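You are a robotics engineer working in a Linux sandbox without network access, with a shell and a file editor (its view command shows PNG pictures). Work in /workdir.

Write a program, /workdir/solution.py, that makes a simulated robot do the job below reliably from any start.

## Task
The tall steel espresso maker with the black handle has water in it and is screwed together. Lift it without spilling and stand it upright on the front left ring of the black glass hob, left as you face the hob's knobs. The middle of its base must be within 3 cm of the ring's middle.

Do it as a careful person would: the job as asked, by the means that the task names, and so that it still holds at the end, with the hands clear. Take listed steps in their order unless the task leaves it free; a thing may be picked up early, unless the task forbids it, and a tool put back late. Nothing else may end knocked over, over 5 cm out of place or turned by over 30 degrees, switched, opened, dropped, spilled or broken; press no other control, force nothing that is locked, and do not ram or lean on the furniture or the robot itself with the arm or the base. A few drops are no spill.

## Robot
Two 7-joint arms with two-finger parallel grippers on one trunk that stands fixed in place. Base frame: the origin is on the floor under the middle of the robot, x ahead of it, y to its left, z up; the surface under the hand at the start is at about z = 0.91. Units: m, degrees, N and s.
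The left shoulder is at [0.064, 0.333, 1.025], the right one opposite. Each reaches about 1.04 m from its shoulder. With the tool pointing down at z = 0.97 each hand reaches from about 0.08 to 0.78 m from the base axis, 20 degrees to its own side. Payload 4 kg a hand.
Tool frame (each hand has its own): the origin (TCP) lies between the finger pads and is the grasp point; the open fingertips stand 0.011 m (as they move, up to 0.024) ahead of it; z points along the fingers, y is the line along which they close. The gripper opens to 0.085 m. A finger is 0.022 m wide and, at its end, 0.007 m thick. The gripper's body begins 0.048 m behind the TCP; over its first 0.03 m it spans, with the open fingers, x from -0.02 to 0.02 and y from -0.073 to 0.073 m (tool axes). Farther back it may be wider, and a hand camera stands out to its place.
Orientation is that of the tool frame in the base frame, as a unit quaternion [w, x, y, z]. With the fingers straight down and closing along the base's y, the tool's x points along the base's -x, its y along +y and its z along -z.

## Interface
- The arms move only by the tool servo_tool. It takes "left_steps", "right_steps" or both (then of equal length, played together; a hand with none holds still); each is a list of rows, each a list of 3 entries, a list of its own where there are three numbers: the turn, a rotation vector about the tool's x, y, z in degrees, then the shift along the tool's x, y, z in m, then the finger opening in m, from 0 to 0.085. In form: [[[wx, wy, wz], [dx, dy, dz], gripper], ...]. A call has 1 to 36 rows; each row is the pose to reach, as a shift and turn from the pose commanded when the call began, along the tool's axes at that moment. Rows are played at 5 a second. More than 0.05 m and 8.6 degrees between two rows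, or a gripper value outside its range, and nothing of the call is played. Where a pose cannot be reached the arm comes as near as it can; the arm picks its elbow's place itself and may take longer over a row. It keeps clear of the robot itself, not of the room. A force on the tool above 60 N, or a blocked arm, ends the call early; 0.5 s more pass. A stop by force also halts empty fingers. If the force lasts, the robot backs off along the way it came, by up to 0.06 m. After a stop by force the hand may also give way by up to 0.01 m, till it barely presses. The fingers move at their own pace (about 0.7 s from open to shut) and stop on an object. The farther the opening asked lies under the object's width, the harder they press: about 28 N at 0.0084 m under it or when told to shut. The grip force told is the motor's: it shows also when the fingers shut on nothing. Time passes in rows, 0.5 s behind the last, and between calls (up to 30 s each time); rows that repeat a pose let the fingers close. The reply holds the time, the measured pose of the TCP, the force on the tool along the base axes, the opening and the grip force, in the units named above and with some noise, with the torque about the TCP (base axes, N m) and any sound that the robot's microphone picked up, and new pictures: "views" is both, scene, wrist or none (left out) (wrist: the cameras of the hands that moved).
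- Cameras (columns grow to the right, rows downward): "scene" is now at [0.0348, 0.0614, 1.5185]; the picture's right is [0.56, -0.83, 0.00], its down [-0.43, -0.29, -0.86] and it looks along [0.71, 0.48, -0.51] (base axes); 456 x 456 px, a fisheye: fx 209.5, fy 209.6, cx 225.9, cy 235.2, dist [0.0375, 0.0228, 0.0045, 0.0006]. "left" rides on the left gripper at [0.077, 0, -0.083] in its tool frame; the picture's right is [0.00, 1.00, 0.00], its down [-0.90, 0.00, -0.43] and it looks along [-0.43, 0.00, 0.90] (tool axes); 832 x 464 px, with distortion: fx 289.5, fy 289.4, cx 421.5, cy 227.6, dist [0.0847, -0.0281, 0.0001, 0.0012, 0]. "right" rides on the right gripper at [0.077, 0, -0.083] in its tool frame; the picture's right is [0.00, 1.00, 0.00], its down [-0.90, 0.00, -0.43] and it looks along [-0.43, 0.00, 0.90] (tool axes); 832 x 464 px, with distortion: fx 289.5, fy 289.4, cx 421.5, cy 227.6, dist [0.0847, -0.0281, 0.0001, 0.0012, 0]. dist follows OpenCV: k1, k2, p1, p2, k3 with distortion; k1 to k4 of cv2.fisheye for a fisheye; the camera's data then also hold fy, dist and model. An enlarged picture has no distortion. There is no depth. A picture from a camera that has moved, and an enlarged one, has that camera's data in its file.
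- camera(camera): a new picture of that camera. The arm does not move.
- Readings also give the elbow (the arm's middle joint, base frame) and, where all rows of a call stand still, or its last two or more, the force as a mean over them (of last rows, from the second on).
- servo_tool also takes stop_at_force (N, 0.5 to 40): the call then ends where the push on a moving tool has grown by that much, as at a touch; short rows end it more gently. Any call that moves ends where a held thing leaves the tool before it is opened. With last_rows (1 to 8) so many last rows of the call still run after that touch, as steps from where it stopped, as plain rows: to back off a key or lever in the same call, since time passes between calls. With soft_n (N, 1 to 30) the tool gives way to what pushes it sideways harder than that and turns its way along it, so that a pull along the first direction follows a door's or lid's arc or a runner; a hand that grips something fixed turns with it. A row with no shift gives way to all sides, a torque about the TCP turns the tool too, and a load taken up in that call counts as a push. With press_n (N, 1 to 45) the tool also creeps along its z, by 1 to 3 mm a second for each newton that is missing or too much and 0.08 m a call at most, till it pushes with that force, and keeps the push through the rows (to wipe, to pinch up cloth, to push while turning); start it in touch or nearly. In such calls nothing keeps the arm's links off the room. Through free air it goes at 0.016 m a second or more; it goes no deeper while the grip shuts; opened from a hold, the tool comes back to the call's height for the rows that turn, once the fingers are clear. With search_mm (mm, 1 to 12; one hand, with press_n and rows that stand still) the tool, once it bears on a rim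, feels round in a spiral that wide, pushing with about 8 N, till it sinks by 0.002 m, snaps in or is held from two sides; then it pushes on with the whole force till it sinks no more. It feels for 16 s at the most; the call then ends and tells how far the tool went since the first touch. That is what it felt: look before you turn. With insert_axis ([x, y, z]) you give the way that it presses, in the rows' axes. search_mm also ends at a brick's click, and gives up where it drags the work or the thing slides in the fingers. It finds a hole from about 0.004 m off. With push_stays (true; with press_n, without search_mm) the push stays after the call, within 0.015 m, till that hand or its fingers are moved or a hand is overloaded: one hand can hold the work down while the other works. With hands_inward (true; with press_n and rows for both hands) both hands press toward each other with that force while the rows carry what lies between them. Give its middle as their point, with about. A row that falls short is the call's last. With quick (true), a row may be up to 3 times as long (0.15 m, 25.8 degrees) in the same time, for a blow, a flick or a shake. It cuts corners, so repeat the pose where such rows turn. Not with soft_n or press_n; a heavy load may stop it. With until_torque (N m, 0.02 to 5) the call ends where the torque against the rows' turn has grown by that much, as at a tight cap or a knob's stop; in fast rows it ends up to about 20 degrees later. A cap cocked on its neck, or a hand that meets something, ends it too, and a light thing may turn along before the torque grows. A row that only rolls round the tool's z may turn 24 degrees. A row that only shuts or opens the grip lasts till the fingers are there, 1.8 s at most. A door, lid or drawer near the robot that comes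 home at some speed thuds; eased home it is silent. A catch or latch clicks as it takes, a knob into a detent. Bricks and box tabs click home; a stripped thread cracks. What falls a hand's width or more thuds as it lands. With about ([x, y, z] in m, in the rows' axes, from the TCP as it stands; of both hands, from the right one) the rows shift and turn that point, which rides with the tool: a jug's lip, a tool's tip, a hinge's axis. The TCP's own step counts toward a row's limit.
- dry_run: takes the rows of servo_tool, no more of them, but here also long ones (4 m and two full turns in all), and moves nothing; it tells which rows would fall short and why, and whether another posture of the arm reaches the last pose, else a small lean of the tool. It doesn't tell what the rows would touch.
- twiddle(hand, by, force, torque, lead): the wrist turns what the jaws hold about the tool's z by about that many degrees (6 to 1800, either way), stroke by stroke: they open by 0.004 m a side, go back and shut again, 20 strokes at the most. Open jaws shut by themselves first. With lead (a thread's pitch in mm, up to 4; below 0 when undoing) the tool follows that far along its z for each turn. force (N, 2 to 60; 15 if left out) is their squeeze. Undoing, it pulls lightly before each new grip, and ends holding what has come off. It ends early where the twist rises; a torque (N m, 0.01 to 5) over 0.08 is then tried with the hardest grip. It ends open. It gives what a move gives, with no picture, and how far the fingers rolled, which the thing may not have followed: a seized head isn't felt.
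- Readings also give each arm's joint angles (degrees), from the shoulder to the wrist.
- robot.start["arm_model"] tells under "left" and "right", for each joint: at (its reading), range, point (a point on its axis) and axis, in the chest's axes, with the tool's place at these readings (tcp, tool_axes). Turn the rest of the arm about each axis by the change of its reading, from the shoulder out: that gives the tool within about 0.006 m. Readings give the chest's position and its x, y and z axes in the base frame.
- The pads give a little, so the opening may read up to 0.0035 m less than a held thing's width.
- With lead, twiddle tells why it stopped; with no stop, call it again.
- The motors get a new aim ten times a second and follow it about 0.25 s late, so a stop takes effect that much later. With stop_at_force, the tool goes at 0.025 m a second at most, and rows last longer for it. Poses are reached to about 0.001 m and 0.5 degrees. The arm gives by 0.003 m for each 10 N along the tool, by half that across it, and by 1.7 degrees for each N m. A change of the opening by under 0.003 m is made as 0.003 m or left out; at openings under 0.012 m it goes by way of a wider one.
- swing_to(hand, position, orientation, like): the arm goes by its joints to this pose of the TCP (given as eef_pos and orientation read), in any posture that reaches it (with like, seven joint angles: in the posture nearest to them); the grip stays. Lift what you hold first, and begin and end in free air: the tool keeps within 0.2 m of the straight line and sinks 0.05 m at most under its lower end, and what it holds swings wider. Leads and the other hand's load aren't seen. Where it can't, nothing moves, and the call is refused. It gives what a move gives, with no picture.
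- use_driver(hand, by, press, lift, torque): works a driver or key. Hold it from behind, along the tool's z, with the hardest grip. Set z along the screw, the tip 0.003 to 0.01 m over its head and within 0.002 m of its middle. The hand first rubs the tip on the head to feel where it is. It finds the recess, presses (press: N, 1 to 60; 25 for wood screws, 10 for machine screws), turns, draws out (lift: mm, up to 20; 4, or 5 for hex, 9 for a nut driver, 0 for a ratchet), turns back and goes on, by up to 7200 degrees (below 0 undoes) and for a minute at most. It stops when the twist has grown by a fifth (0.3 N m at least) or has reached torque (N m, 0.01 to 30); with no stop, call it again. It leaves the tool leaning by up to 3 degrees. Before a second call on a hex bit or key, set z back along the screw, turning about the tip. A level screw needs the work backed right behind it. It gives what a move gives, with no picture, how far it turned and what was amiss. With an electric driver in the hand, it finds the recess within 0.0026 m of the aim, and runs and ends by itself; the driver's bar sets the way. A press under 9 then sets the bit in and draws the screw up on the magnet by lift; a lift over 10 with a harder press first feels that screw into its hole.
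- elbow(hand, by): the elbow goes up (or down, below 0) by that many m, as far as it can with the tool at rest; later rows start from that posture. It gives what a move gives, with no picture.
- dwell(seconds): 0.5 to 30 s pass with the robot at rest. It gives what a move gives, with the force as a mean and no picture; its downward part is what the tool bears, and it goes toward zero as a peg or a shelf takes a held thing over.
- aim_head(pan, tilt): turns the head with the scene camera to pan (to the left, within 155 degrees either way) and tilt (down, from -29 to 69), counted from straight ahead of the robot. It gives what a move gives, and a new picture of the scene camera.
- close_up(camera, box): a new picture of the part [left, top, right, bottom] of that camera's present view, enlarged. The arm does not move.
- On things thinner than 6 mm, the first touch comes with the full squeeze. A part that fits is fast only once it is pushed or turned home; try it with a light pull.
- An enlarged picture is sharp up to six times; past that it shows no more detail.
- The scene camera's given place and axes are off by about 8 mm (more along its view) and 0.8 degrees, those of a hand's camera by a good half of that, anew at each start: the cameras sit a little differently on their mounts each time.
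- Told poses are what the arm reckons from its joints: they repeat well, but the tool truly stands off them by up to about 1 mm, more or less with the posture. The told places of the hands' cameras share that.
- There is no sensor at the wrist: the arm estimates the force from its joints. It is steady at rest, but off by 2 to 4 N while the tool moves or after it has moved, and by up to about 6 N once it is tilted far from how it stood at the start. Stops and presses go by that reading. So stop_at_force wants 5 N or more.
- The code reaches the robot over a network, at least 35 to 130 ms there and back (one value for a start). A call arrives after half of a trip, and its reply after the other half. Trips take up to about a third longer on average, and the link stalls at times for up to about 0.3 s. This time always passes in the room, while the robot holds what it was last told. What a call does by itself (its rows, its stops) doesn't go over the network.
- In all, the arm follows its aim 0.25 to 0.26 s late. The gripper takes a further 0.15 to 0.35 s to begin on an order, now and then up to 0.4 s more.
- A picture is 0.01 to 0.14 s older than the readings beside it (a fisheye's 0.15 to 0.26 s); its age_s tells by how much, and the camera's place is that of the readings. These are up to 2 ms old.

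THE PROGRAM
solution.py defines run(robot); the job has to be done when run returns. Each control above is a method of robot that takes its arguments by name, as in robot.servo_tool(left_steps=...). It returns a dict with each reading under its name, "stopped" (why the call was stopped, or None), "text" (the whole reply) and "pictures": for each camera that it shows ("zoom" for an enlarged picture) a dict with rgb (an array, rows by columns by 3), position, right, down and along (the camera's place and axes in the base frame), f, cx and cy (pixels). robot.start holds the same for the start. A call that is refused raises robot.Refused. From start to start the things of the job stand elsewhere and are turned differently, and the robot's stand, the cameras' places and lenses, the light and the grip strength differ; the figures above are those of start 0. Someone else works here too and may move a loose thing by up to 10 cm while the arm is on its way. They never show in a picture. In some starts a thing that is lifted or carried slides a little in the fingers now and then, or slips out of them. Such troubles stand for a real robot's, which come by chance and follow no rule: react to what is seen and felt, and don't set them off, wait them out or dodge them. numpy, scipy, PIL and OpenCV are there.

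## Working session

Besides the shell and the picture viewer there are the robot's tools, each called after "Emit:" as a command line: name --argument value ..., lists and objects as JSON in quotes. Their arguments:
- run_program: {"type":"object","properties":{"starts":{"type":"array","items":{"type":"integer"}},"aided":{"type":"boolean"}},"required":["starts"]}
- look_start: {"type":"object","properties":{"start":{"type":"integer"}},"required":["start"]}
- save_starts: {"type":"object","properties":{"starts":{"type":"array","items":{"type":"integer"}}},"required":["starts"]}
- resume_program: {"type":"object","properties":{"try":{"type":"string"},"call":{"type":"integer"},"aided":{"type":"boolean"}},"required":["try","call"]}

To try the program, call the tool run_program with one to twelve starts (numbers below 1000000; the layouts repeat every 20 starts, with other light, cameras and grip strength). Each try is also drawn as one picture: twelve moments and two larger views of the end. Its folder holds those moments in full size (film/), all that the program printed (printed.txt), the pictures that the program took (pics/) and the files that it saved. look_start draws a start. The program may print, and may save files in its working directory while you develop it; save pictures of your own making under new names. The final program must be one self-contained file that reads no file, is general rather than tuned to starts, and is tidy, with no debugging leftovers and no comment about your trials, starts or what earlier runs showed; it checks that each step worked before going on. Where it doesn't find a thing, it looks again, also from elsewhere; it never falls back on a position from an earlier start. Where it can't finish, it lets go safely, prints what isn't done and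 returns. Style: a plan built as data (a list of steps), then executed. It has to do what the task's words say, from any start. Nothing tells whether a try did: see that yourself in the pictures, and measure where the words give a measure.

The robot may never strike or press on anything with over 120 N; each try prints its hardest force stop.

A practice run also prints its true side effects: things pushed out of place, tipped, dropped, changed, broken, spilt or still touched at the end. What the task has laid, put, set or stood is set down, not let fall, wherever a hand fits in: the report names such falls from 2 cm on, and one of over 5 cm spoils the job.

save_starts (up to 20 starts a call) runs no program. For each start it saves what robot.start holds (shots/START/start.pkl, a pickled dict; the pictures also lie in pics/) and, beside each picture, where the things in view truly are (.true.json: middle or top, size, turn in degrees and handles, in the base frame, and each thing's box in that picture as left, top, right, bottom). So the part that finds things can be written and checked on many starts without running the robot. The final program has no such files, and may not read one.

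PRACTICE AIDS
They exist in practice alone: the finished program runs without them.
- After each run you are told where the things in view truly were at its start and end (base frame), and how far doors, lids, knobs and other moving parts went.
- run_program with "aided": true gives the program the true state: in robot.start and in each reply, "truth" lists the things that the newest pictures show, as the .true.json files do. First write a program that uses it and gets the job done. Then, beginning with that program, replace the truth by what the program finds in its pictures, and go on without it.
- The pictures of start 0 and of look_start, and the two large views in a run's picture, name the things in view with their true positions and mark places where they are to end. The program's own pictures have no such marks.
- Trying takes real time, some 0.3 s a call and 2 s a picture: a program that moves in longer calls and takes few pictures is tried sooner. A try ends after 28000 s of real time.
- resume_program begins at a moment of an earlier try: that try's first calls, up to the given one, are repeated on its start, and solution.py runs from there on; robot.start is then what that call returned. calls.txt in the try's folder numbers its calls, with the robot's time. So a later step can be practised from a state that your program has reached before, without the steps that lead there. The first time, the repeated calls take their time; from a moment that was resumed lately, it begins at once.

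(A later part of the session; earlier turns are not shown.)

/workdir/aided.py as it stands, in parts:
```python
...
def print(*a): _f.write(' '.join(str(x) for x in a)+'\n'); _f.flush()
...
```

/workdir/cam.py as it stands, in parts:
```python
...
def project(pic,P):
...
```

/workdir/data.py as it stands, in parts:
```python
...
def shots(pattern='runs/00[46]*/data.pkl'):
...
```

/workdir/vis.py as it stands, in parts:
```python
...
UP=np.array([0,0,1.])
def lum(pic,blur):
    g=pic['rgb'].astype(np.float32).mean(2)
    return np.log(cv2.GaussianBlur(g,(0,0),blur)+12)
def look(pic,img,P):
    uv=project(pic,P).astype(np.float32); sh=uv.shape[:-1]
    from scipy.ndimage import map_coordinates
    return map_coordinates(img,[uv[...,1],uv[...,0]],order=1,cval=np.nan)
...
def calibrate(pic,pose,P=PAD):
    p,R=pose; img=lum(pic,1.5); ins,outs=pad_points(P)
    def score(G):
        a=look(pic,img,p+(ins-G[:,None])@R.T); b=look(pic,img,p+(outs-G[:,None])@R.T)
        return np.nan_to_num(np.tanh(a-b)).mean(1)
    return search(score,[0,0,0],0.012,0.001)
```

```bash
cd /workdir; ls; ls runs; cat lib0.py plan.py aided.py
```

```text
aided.py
cam.py
data.py
dump.py
grid.py
k2.py
kin.py
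lib0.py
m1.py
m2.py
m3.py
mont.py
pics
plan.py
runs
shots
show.py
solution.py
start0
vis.py
002_start0
003_start2
004_start0
004_start17
004_start19
004_start9
005_start0
006_start20
006_start23
006_start27
006_start28
006_start29
006_start32
import numpy as np, cv2, pickle
from scipy.spatial.transform import Rotation as Rot
def qR(q): return Rot.from_quat([q[1],q[2],q[3],q[0]]).as_matrix()
def Rq(R):
    q=Rot.from_matrix(R).as_quat(); return [float(q[3]),float(q[0]),float(q[1]),float(q[2])]
def toolR(az,pitch,roll=0):
    a,p=np.radians([az,pitch])
    z=np.array([np.cos(a)*np.cos(p),np.sin(a)*np.cos(p),-np.sin(p)])
    y=np.array([-np.sin(a),np.cos(a),0]); x=np.cross(y,z)
    return np.column_stack([x,y,z])@Rot.from_euler('z',roll,degrees=True).as_matrix()
def rows(p0,R0,p1,R1,g,step=0.035,ang=7):
    rv=Rot.from_matrix(R0.T@R1).as_rotvec(degrees=True); d=R0.T@(np.array(p1)-p0)
    n=int(max(1,np.ceil(np.linalg.norm(d)/step),np.ceil(np.linalg.norm(rv)/ang)))
    return [[(rv*(i+1)/n).tolist(),(d*(i+1)/n).tolist(),g] for i in range(n)]
class H:
    def __init__(s,robot): s.robot=robot; s.last=robot.start; s.n=0
    def pose(s,h): return np.array(s.last[h+'_eef_pos']),qR(s.last[h+'_orientation'])
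    def move(s,h,p,R,g=0.085,step=0.035,**k):
        p0,R0=s.pose(h); rr=rows(p0,R0,p,R,g,step); rr+= [rr[-1]]*1
        s.last=s.robot.servo_tool(**{h+'_steps':rr},**k); s.log(h); return s.last
    def swing(s,h,p,R,**k):
        s.last=s.robot.swing_to(hand=h,position=[float(v) for v in p],orientation=Rq(R),**k); s.log(h); return s.last
    def log(s,h):
        r=s.last; print(r['t'],h,r[h+'_eef_pos'],r[h+'_joint angles'],'el',r[h+'_elbow'],'F',r[h+'_wrist_force'],r[h+'_moment'],r[h+'_opening'],r[h+'_grasp_force'],r['stopped'])
    def keep(s,name,r):
        pickle.dump(r,open(name+'.pkl','wb'))
def potxy(r):
    return np.array([t for t in r['truth'] if t['name']=='espresso maker boiler'][0]['centre'][:2])
UP=np.array([0,0,1.])
SH={'left':np.array([0.064,0.333,1.025]),'right':np.array([0.064,-0.333,1.025])}
def u(az): return np.array([np.cos(np.radians(az)),np.sin(np.radians(az)),0])
def unit(v): return v/np.linalg.norm(v)
def posture(hand,tcp,az,sw):
    z=toolR(az,8)[:,2]; s=SH[hand]; w=tcp-0.31*z; d=np.linalg.norm(w-s)
    if not 0.26<d<0.725: return None
    n=(w-s)/d; side=unit(np.cross(UP,n)); a=(d*d+0.421**2-0.314**2)/(2*d)
    out=np.cos(np.radians(sw))*np.cross(n,side)+np.sin(np.radians(sw))*side
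    e=s+a*n+np.sqrt(0.421**2-a*a)*out
    f=unit(w-e); hinge=np.cross(out,n); back=np.cross(f,hinge)
    mass=2.33*0.51*(e-s)+1.61*((e+w)/2-s)+2.2*(w+0.48*(tcp-w)-s)+0.9*(tcp-s)
    return dict(e=e,w=w,d=d,load=9.81*mass@unit((e-s)*[1,1,0]),bend=np.degrees(np.arccos(f@z)),twist=np.degrees(np.arctan2(z@hinge,z@back)))
def strain(P):
    if P is None: return 1e3
    return 0.6*max(0,28-P['bend'])+2*max(0,P['bend']-85)+0.3*max(0,abs(P['twist'])-90)+300*max(0,1.17-P['e'][2])+300*max(0,P['d']-0.69)
def choose(c,yaw):
    O=[]
    for hand in SH:
        for th in range(40,91,5):
            for sw in range(-60,61,10):
                az=yaw+th; P=posture(hand,c+1.03*UP,az,sw)
                if P is None: continue
                Q=posture(hand,c-0.2*u(az)+1.16*UP,az,sw); M=posture(hand,c-0.1*u(az)+1.03*UP,az,sw)
                cost=max(strain(P),strain(Q),strain(M))+8*max(0,P['load']-33.3)+0.15*abs(th-57)+0.08*abs(sw)+(1 if hand=='right' else 0)
                O.append((cost,hand,az,sw,P,Q))
    return min(O,key=lambda o:o[0]) if O else None
def fk(m,q):
    R=np.eye(3); t=np.zeros(3); pts=[]
    for a,p,d in zip(m['axis'],np.array(m['point']),np.radians(np.array(q)-m['at'])):
        pts.append(R@p+t); Rj=Rot.from_rotvec(unit(np.array(a))*d).as_matrix(); t=R@(p-Rj@p)+t; R=R@Rj
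    return R@np.array(m['tcp'])+t,R@np.array(m['tool_axes']).T,pts[3]
def ik(start,hand,tcp,az,sw):
    from scipy.optimize import least_squares
    m=start['arm_model'][hand]; o=np.array(start['chest position']); R=toolR(az,8,180); P=posture(hand,tcp,az,sw)
    def f(q):
        p,B,e=fk(m,q); return np.r_[10*(p+o-tcp),3*Rot.from_matrix(B.T@R).as_rotvec(),0.5*(e+o-P['e'])]
    r=least_squares(f,[0,30,0,100,0,-30,0],bounds=([-170,-120,-170,2,-170,-115,-170],[170,120,170,145,170,0,170]))
    return r.x,np.abs(r.fun).max()
_f=open('log.txt','w')
def print(*a): _f.write(' '.join(str(x) for x in a)+'\n'); _f.flush()
def pot(r):
    t=[t for t in r['truth'] if t['name']=='espresso maker boiler']
    return (np.array([*t[0]['centre'][:2],0]),t[0]['yaw'],t[0]) if t else None
def run(robot):
    h=H(robot); D={}; Z=UP
    ring=np.array([*[t for t in robot.start['truth'] if t['name']=='front left ring'][0]['top'][:2],0])
    def snap(name,cam,box=None):
        r=robot.camera(camera=cam) if box is None else robot.close_up(camera=cam,box=box)
        r['hand']=cam; r['state']={k:v for k,v in h.last.items() if k not in('pictures','text')}
        D[name]=r; p=pot(r); print('  ',name,p and (p[2]['centre'],p[2]['yaw'],p[2]['tilt'])); return r
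    def swing(hand,p,az,sw=0):
        q,e=ik(robot.start,hand,np.array(p),az,sw); print('like',np.round(q),round(e,3)); h.swing(hand,p,toolR(az,8,180),like=q.tolist())
    def rest(hand): swing(hand,[0.58,0.44*(1 if hand=='left' else -1),1.2],0)
    try:
        for hand,s in (('left',1),('right',-1)):
            p,R=h.pose(hand)
            h.move(hand,[p[0],p[1]+0.05*s,1.2],R); rest(hand)
        r=robot.aim_head(pan=0,tilt=35); D['wide']=r
        r=snap('hob','scene',[135,165,335,315]); c,yaw,_=pot(r)
        _,hand,az,sw,P,_=choose(c,yaw); print('choice',hand,az,sw,P)
        a=np.degrees(np.arctan2(*(ring-SH[hand])[1::-1]))
        swing(hand,ring-0.15*u(a)+1.16*Z,a); snap('ring',hand)
        for att in range(3):
            swing(hand,c-0.2*u(az)+1.16*Z,az,sw); moved=False
            for name,d,z in [('look',0.2,1.16),('mid',0.14,1.04),('near',0.08,1.016)]:
                if name!='look': h.move(hand,c-d*u(az)+z*Z,toolR(az,8,180))
                r=snap(name+str(att),hand)
                c2,yaw2,_=pot(r)
                if np.linalg.norm(c2-c)>0.003:
                    print('MOVED',c,c2,yaw,yaw2); moved=True; break
            if not moved: break
            h.move(hand,c-0.22*u(az)+1.16*Z,toolR(az,8,180))
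            c,yaw=c2,yaw2; old=hand
            _,hand,az,sw,P,_=choose(c,yaw); print('choice',hand,az,sw,P)
            if old!=hand: rest(old)
        R=toolR(az,8,180); G=c-0.004*u(az)+1.016*Z
        h.move(hand,G,R,step=0.012); snap('at',hand)
        h.last=robot.servo_tool(**{hand+'_steps':[[[0,0,0],[0,0,0],0.0]]*5}); h.log(hand); snap('grip',hand)
        h.move(hand,G+0.03*Z,R,g=0.0,step=0.006); print('LIFT',round(h.pose(hand)[0][2]-1.016,3)); snap('lift',hand)
        az2=min([a for a in range(-40,60,5) if strain(posture(hand,ring+1.016*Z,a,0))==0],key=lambda a:abs(a-az))
        G2=ring-0.004*u(az2)+1.046*Z
        V=G+0.03*Z+0.08*unit((SH[hand]-G)*[1,1,0])
        n=int(np.ceil(np.linalg.norm(G2-V)/0.15))
        for k in range(n+1):
            a=az+(az2-az)*k/n
            r=h.move(hand,V+(G2-V)*k/n,toolR(a,8,180),g=0.0,step=0.016)
            if r['stopped'] or r[hand+'_opening']<0.06: print('TROUBLE',r['text']); snap('trouble',hand); snap('trouble2','scene',[135,165,335,315]); return
            top=posture(hand,h.pose(hand)[0],a,0)['e'][2]; dz=top-r[hand+'_elbow'][2]
            if dz>0.04: h.last=robot.elbow(hand=hand,by=dz); print('elbow',dz); h.log(hand)
        snap('over',hand); R=toolR(az2,8,180)
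        h.move(hand,G2-0.034*Z,R,g=0.0,step=0.0015,stop_at_force=6); snap('set',hand)
        h.last=robot.servo_tool(**{hand+'_steps':[[[0,0,0],[0,0,0],0.085]]*3}); h.log(hand)
        p,_=h.pose(hand)
        h.move(hand,p-0.08*u(az2),R,step=0.015); snap('back',hand)
        h.move(hand,p-0.15*u(az2)+0.14*Z,R); snap('check',hand)
        rest(hand)
        snap('end','scene',[135,165,335,315])
    finally:
        h.keep('data',D)
```

```bash
cd /workdir; cat cam.py vis.py data.py show.py
```

```text
import numpy as np, cv2, pickle, json
def project(pic,P):
    d=np.asarray(P,float)-np.asarray(pic['position'])
    X,Y,Z=d@np.asarray(pic['right']),d@np.asarray(pic['down']),d@np.asarray(pic['along'])
    x,y=X/Z,Y/Z
    m=pic.get('model')
    if m=='fisheye':
        r=np.hypot(X,Y)+1e-12; t=np.arctan2(r,Z); k=pic['dist']
        td=t*(1+k[0]*t**2+k[1]*t**4+k[2]*t**6+k[3]*t**8); x,y=X/r*td,Y/r*td
    elif m=='radial':
        k1,k2,p1,p2,k3=pic['dist']; r2=x*x+y*y; s=1+k1*r2+k2*r2**2+k3*r2**3
        x,y=x*s+2*p1*x*y+p2*(r2+2*x*x),y*s+p1*(r2+2*y*y)+2*p2*x*y
    return np.stack([pic['cx']+pic['f']*x,pic['cy']+pic.get('fy',pic['f'])*y],-1)
def sample(pic,P,img=None):
    uv=project(pic,P).astype(np.float32)
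    return cv2.remap(pic['rgb'] if img is None else img,uv[...,0],uv[...,1],cv2.INTER_CUBIC)
def ld(f):
    r=pickle.load(open(f,'rb')); return list(r['pictures'].values())[0],r
def gam(i,g=0.55): return (255*(i/255.)**g).astype(np.uint8)
import numpy as np, cv2
from cam import project
UP=np.array([0,0,1.])
def lum(pic,blur):
    g=pic['rgb'].astype(np.float32).mean(2)
    return np.log(cv2.GaussianBlur(g,(0,0),blur)+12)
def look(pic,img,P):
    uv=project(pic,P).astype(np.float32); sh=uv.shape[:-1]
    from scipy.ndimage import map_coordinates
    return map_coordinates(img,[uv[...,1],uv[...,0]],order=1,cval=np.nan)
def search(score,centre,reach,step,rounds=3):
    best=np.array(centre,float); reach=np.array(reach,float)*np.ones(len(best)); step=np.array(step,float)*np.ones(len(best))
    for _ in range(rounds):
        ax=[b+s*np.arange(-np.ceil(r/s),np.ceil(r/s)+1) for b,r,s in zip(best,reach,step)]
        G=np.stack(np.meshgrid(*ax,indexing='ij'),-1).reshape(-1,len(best))
        S=np.concatenate([score(G[i:i+2000]) for i in range(0,len(G),2000)])
        best=G[np.argmax(S)]; reach,step=step*1.2,step/2.5
    return best,S.max()
PAD=dict(x=0.011,y0=0.0440,y1=0.0495,z0=-0.0245,z1=0.0105)
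def pad_points(P=PAD,e=0.0007):
    ins,outs=[],[]
    for s in (1,-1):
        for z in np.linspace(P['z0']+0.003,P['z1']-0.002,6):
            ins+=[(P['x'],s*(P['y0']+e),z),(P['x'],s*(P['y1']-e),z)]; outs+=[(P['x'],s*(P['y0']-e),z),(P['x'],s*(P['y1']+e),z)]
        for y in np.linspace(P['y0']+0.0015,P['y1']-0.0015,3):
            ins+=[(P['x'],s*y,P['z0']+e),(P['x'],s*y,P['z1']-e)]; outs+=[(P['x'],s*y,P['z0']-e),(P['x'],s*y,P['z1']+e)]
    return np.array(ins),np.array(outs)
def calibrate(pic,pose,P=PAD):
    p,R=pose; img=lum(pic,1.5); ins,outs=pad_points(P)
    def score(G):
        a=look(pic,img,p+(ins-G[:,None])@R.T); b=look(pic,img,p+(outs-G[:,None])@R.T)
        return np.nan_to_num(np.tanh(a-b)).mean(1)
    return search(score,[0,0,0],0.012,0.001)
import glob,pickle,numpy as np
from lib0 import qR
def shots(pattern='runs/00[46]*/data.pkl'):
    for f in sorted(glob.glob(pattern)):
        D=pickle.load(open(f,'rb'))
        for n,r in D.items():
            pic=list(r['pictures'].values())[0]; th={t['name']:t for t in r['truth']}
            hand=r.get('hand','scene'); pose=None
            if hand!='scene': pose=(np.array(r['state'][hand+'_eef_pos']),qR(r['state'][hand+'_orientation']))
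            yield f.split('/')[1],n,hand,pic,pose,th
import sys,pickle,cv2,numpy as np
# show.py out cols scale run:name ...
out,cols,sc=sys.argv[1],int(sys.argv[2]),float(sys.argv[3]); ims=[]; cache={}
for a in sys.argv[4:]:
    r,ns=a.split(':')
    D=cache.setdefault(r,pickle.load(open(f'runs/{r}/data.pkl','rb')))
    for n in ns.split(','):
        if n not in D: continue
        i=list(D[n]['pictures'].values())[0]['rgb'][...,::-1].copy()
        i=cv2.resize(i,None,fx=sc,fy=sc,interpolation=cv2.INTER_AREA)
        cv2.putText(i,r+' '+n,(3,12),0,0.45,(0,255,255),1); ims.append(i)
h=max(i.shape[0] for i in ims); w=max(i.shape[1] for i in ims)
G=np.zeros(((len(ims)+cols-1)//cols*h,cols*w,3),np.uint8)
for k,i in enumerate(ims): G[k//cols*h:k//cols*h+i.shape[0],k%cols*w:k%cols*w+i.shape[1]]=i
cv2.imwrite(out,G)
```

```bash
cd /workdir; python3 show.py pics/a.png 3 0.7 006_start20:hob,ring,look0,mid0,near0,at,grip,over,check
```

```text
(no output)
```

View /workdir/pics/a.png

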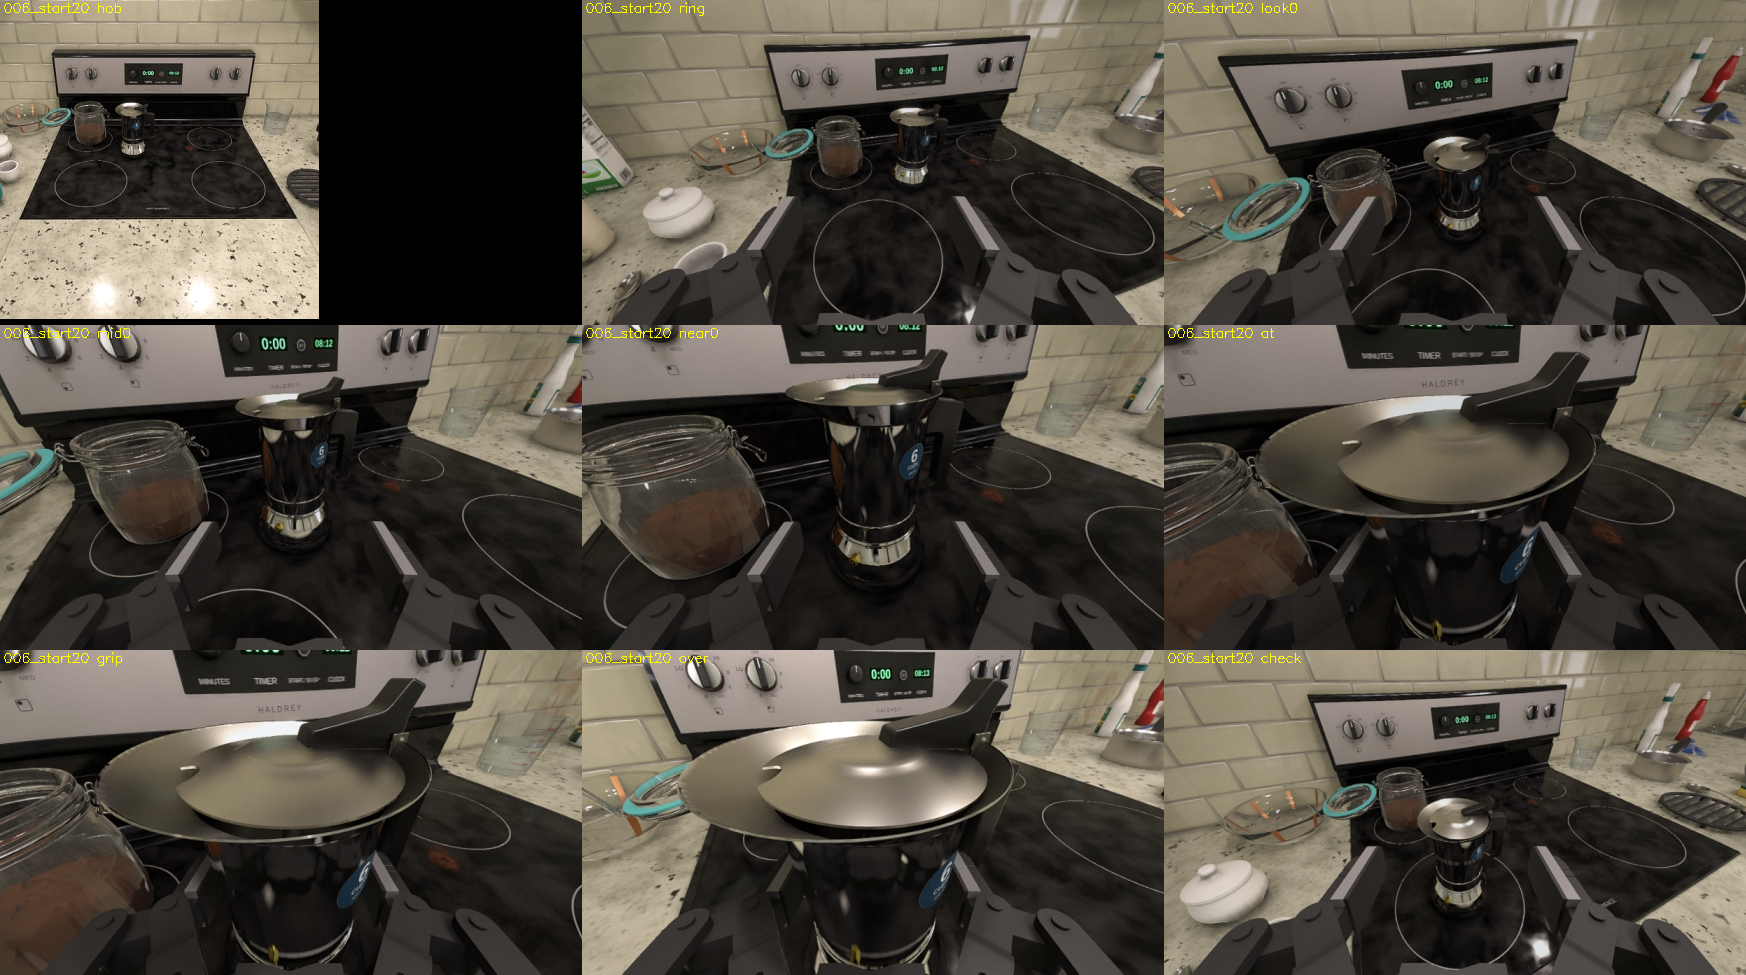

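```bash
cd /workdir; cat > prep.py <<'E'
import pickle,numpy as np,sys
from data import shots
from vis import *
out=[]; cal={}
for run,n,hand,pic,pose,th in shots():
    pic={k:v for k,v in pic.items()}
    if hand!='scene':
        if (run,hand) not in cal:
            cal[run,hand]=calibrate(pic,pose); print(run,hand,n,np.round(cal[run,hand][0]*1000,1),round(cal[run,hand][1],2))
        pic['position']=np.array(pic['position'])+pose[1]@cal[run,hand][0]
    out.append(dict(run=run,n=n,hand=hand,pic=pic,pose=pose,th=th))
pickle.dump(out,open('cal.pkl','wb'))
print(len(out)); print(out[2]['th'].keys()); print(out[2]['th']['espresso maker boiler']); print({k:v for k,v in out[2]['pic'].items() if k!='rgb'})
E
python3 prep.py
```

```text
004_start0 left ring [-2.6 -2.4 -3. ] 0.57
004_start17 left ring [ 1.4 -4.   4. ] 0.54
004_start19 left ring [-2.   2.2  1. ] 0.52
004_start9 right ring [-5.6  2.8  9.8] 0.55
006_start20 left ring [1.4 1.  0. ] 0.53
006_start23 right ring [-4.   0.8  4.2] 0.51
006_start27 left ring [ 7.6 -4.2 -7.8] 0.55
006_start28 right ring [0.4 1.  0.6] 0.46
006_start29 right ring [-3.   3.4  4.6] 0.49
006_start32 right ring [ 7.  -2.  -4.2] 0.44
140
dict_keys(['espresso maker boiler', 'front left ring', 'espresso cup', 'trivet', 'espresso maker lid', 'espresso maker top', 'swing-top jar lid', 'spoon', 'teaspoon', 'oven mode dial', 'sugar bowl lid', 'sponge'])
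{'name': 'espresso maker boiler', 'centre': [0.911, 0.026, 0.946], 'size': [0.104, 0.102, 0.068], 'yaw': -94.0, 'tilt': 0, 'foot_top_z': [0.912, 0.98]}
{'position': array([0.54718521, 0.2092676 , 1.24836247]), 'right': array([-0.2513, -0.9679, -0.0027]), 'down': array([-0.6933,  0.1819, -0.6974]), 'along': array([ 0.6754, -0.1733, -0.7167]), 'f': 289.5, 'cx': 421.5, 'cy': 227.6, 'fy': 289.4, 'dist': array([ 0.0847, -0.0281,  0.0001,  0.0012,  0.    ]), 'model': 'radial', 'age_s': 0.029}
```

```bash
cd /workdir; cat > prof.py <<'E'
import pickle,numpy as np,cv2
from vis import *
S=pickle.load(open('cal.pkl','rb'))
# rectified crops: vertical plane through the true axis, facing the camera
ims=[]
for name in ['hob','ring','look0','mid0','near0','check']:
    row=[]
    for s in S:
        if s['n']!=name or 'espresso maker boiler' not in s['th']: continue
        c=np.array([*s['th']['espresso maker boiler']['centre'][:2],0]); pic=s['pic']
        v=(c-pic['position'])*[1,1,0]; v/=np.linalg.norm(v); l=np.cross(v,UP)
        X,Z=np.meshgrid(np.arange(-0.08,0.08,0.001),np.arange(1.14,0.87,-0.001))
        P=c+X[...,None]*l+Z[...,None]*UP
        uv=project(pic,P).astype(np.float32)
        i=cv2.remap(pic['rgb'],uv[...,0],uv[...,1],cv2.INTER_CUBIC)
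        i=(255*(i/255.)**0.6).astype(np.uint8); i[::6,80]=(255,0,0)
        row.append(i)
    while len(row)<10: row.append(row[0]*0)
    ims.append(np.hstack(row))
cv2.imwrite('pics/a.png',np.vstack(ims)[...,::-1])
E
python3 prof.py
```

```text
(no output)
```

View /workdir/pics/a.png

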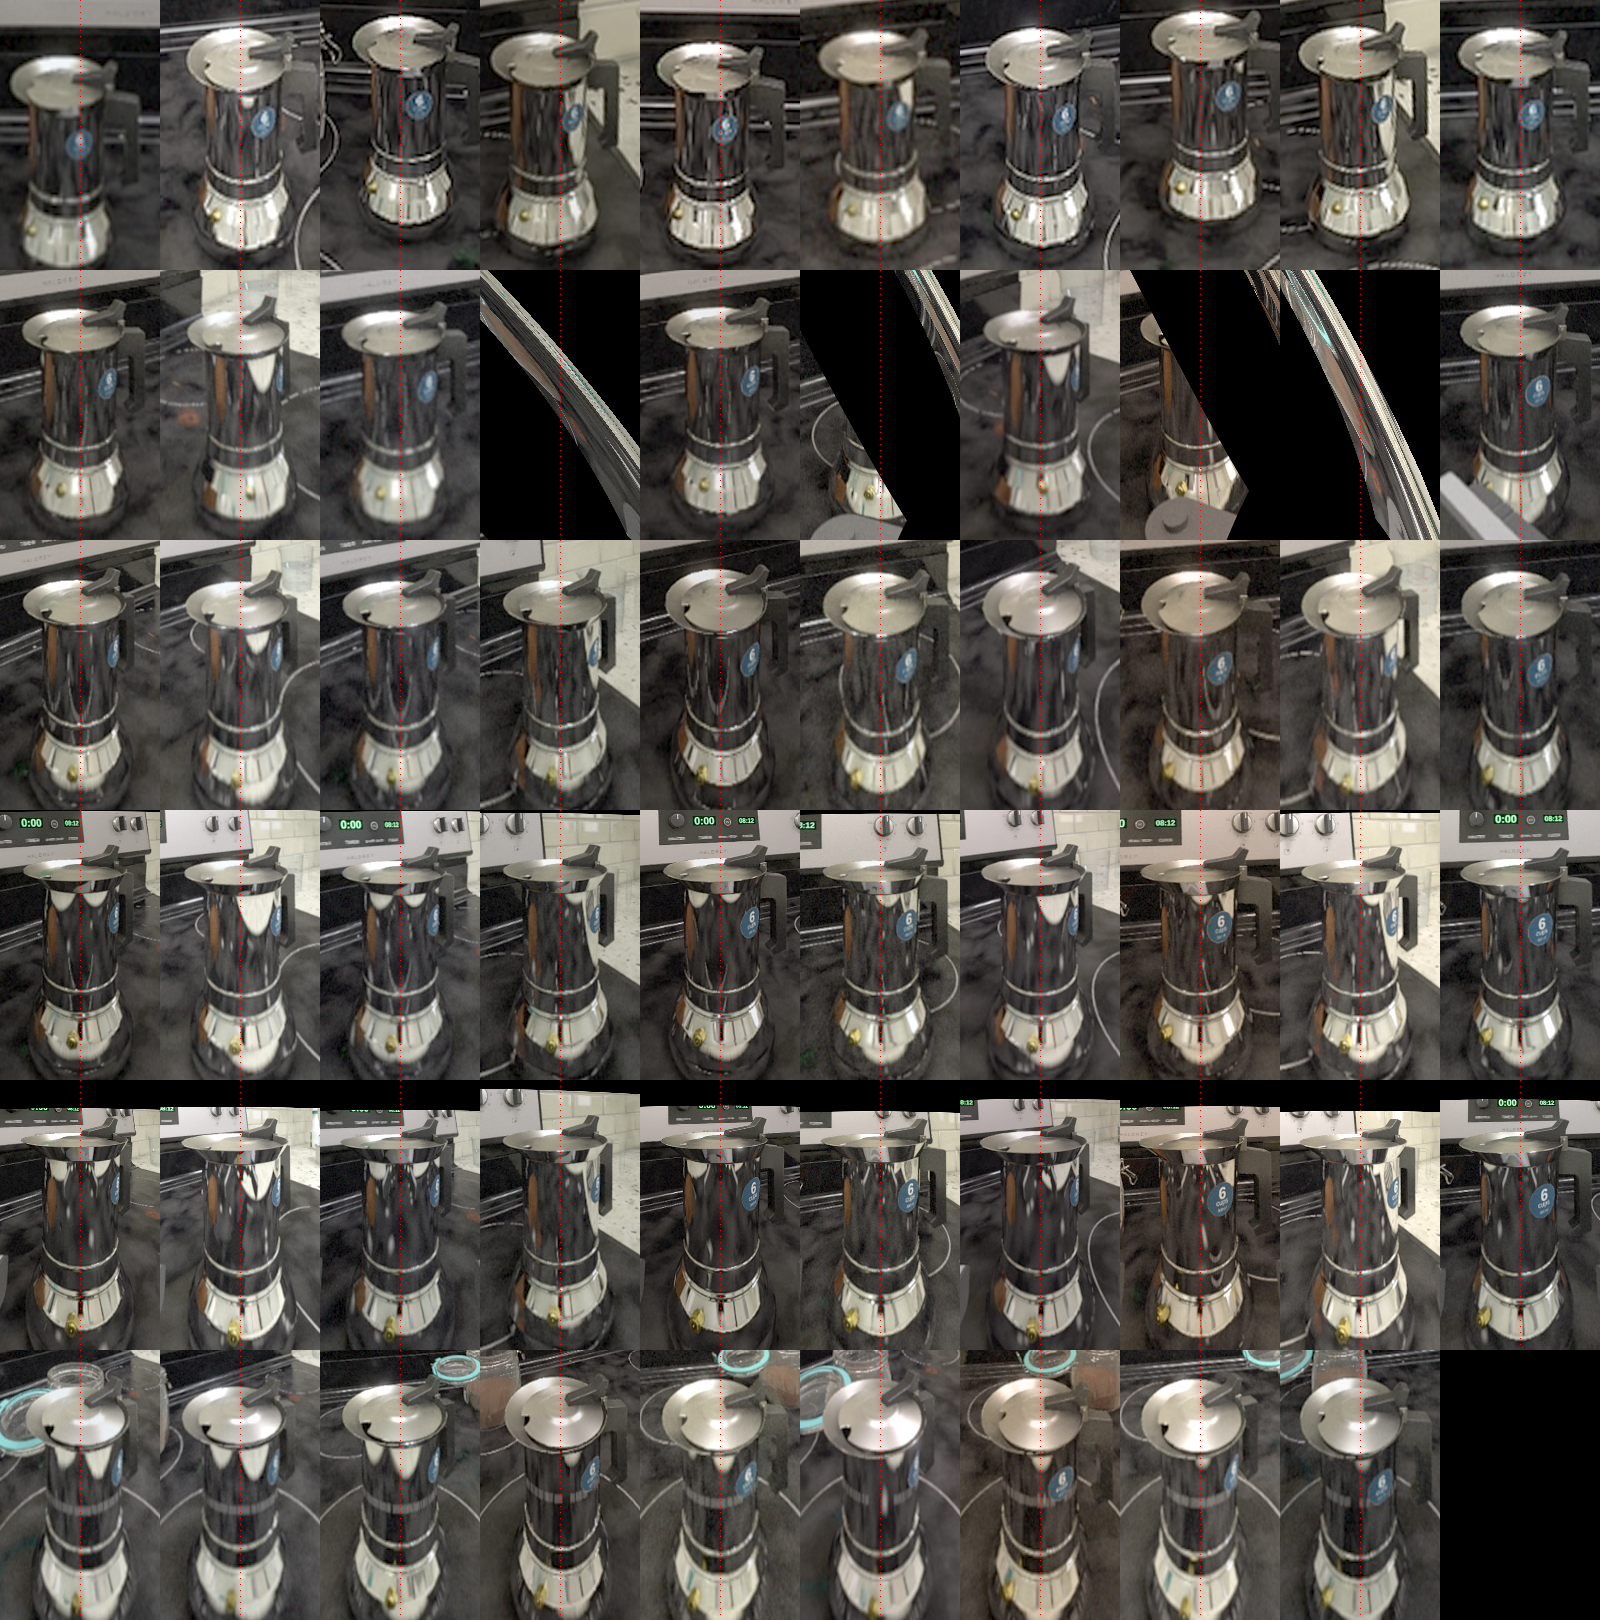

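```bash
cd /workdir; cat > prof2.py <<'E'
import pickle,numpy as np,cv2
from vis import *
S=pickle.load(open('cal.pkl','rb'))
r=np.arange(0.025,0.06,0.00025); z=np.arange(1.0,0.91,-0.00025)
Rr,Zz=np.meshgrid(r,z)
maps=[]
for name in ['ring','look0','mid0','near0','back','check']:
    M=[]
    for s in S:
        if s['n']!=name or 'espresso maker boiler' not in s['th']: continue
        c=np.array([*s['th']['espresso maker boiler']['centre'][:2],0]); pic=s['pic']
        if name=='ring' and s['hand']=='right': continue
        img=lum(pic,0.8)
        v=(pic['position']-c); a0=np.arctan2(v[1],v[0])
        A=a0+np.radians(np.arange(-70,71,7))
        P=c+np.stack([Rr[...,None]*np.cos(A),Rr[...,None]*np.sin(A),Zz[...,None]+0*A],-1)
        M.append(np.nanmean(look(pic,img,P),-1))
    m=np.mean(M,0); maps.append(m)
    sub=(Zz>0.972)&(Zz<0.992); k=np.argmax(np.where(sub,m,-9)); print(name,len(M),'ridge r,z',Rr.flat[k].round(4),Zz.flat[k].round(4))
I=np.hstack(maps+[np.mean(maps,0)]); I=(I-I.min())/(I.max()-I.min())
I=cv2.applyColorMap((I*255).astype(np.uint8),cv2.COLORMAP_TURBO); I=cv2.resize(I,None,fx=1.8,fy=1.8)
for k,zz in enumerate(np.arange(1.0,0.91,-0.01)): cv2.putText(I,'%.2f'%zz,(0,int(k*40*1.8)+5),0,0.4,(255,255,255))
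cv2.imwrite('pics/a.png',I)
E
python3 prof2.py
```

```text
ring 5 ridge r,z 0.0443 0.972
look0 10 ridge r,z 0.0418 0.972
mid0 10 ridge r,z 0.0423 0.972
near0 10 ridge r,z 0.0408 0.972
back 9 ridge r,z 0.041 0.972
check 9 ridge r,z 0.041 0.972
```

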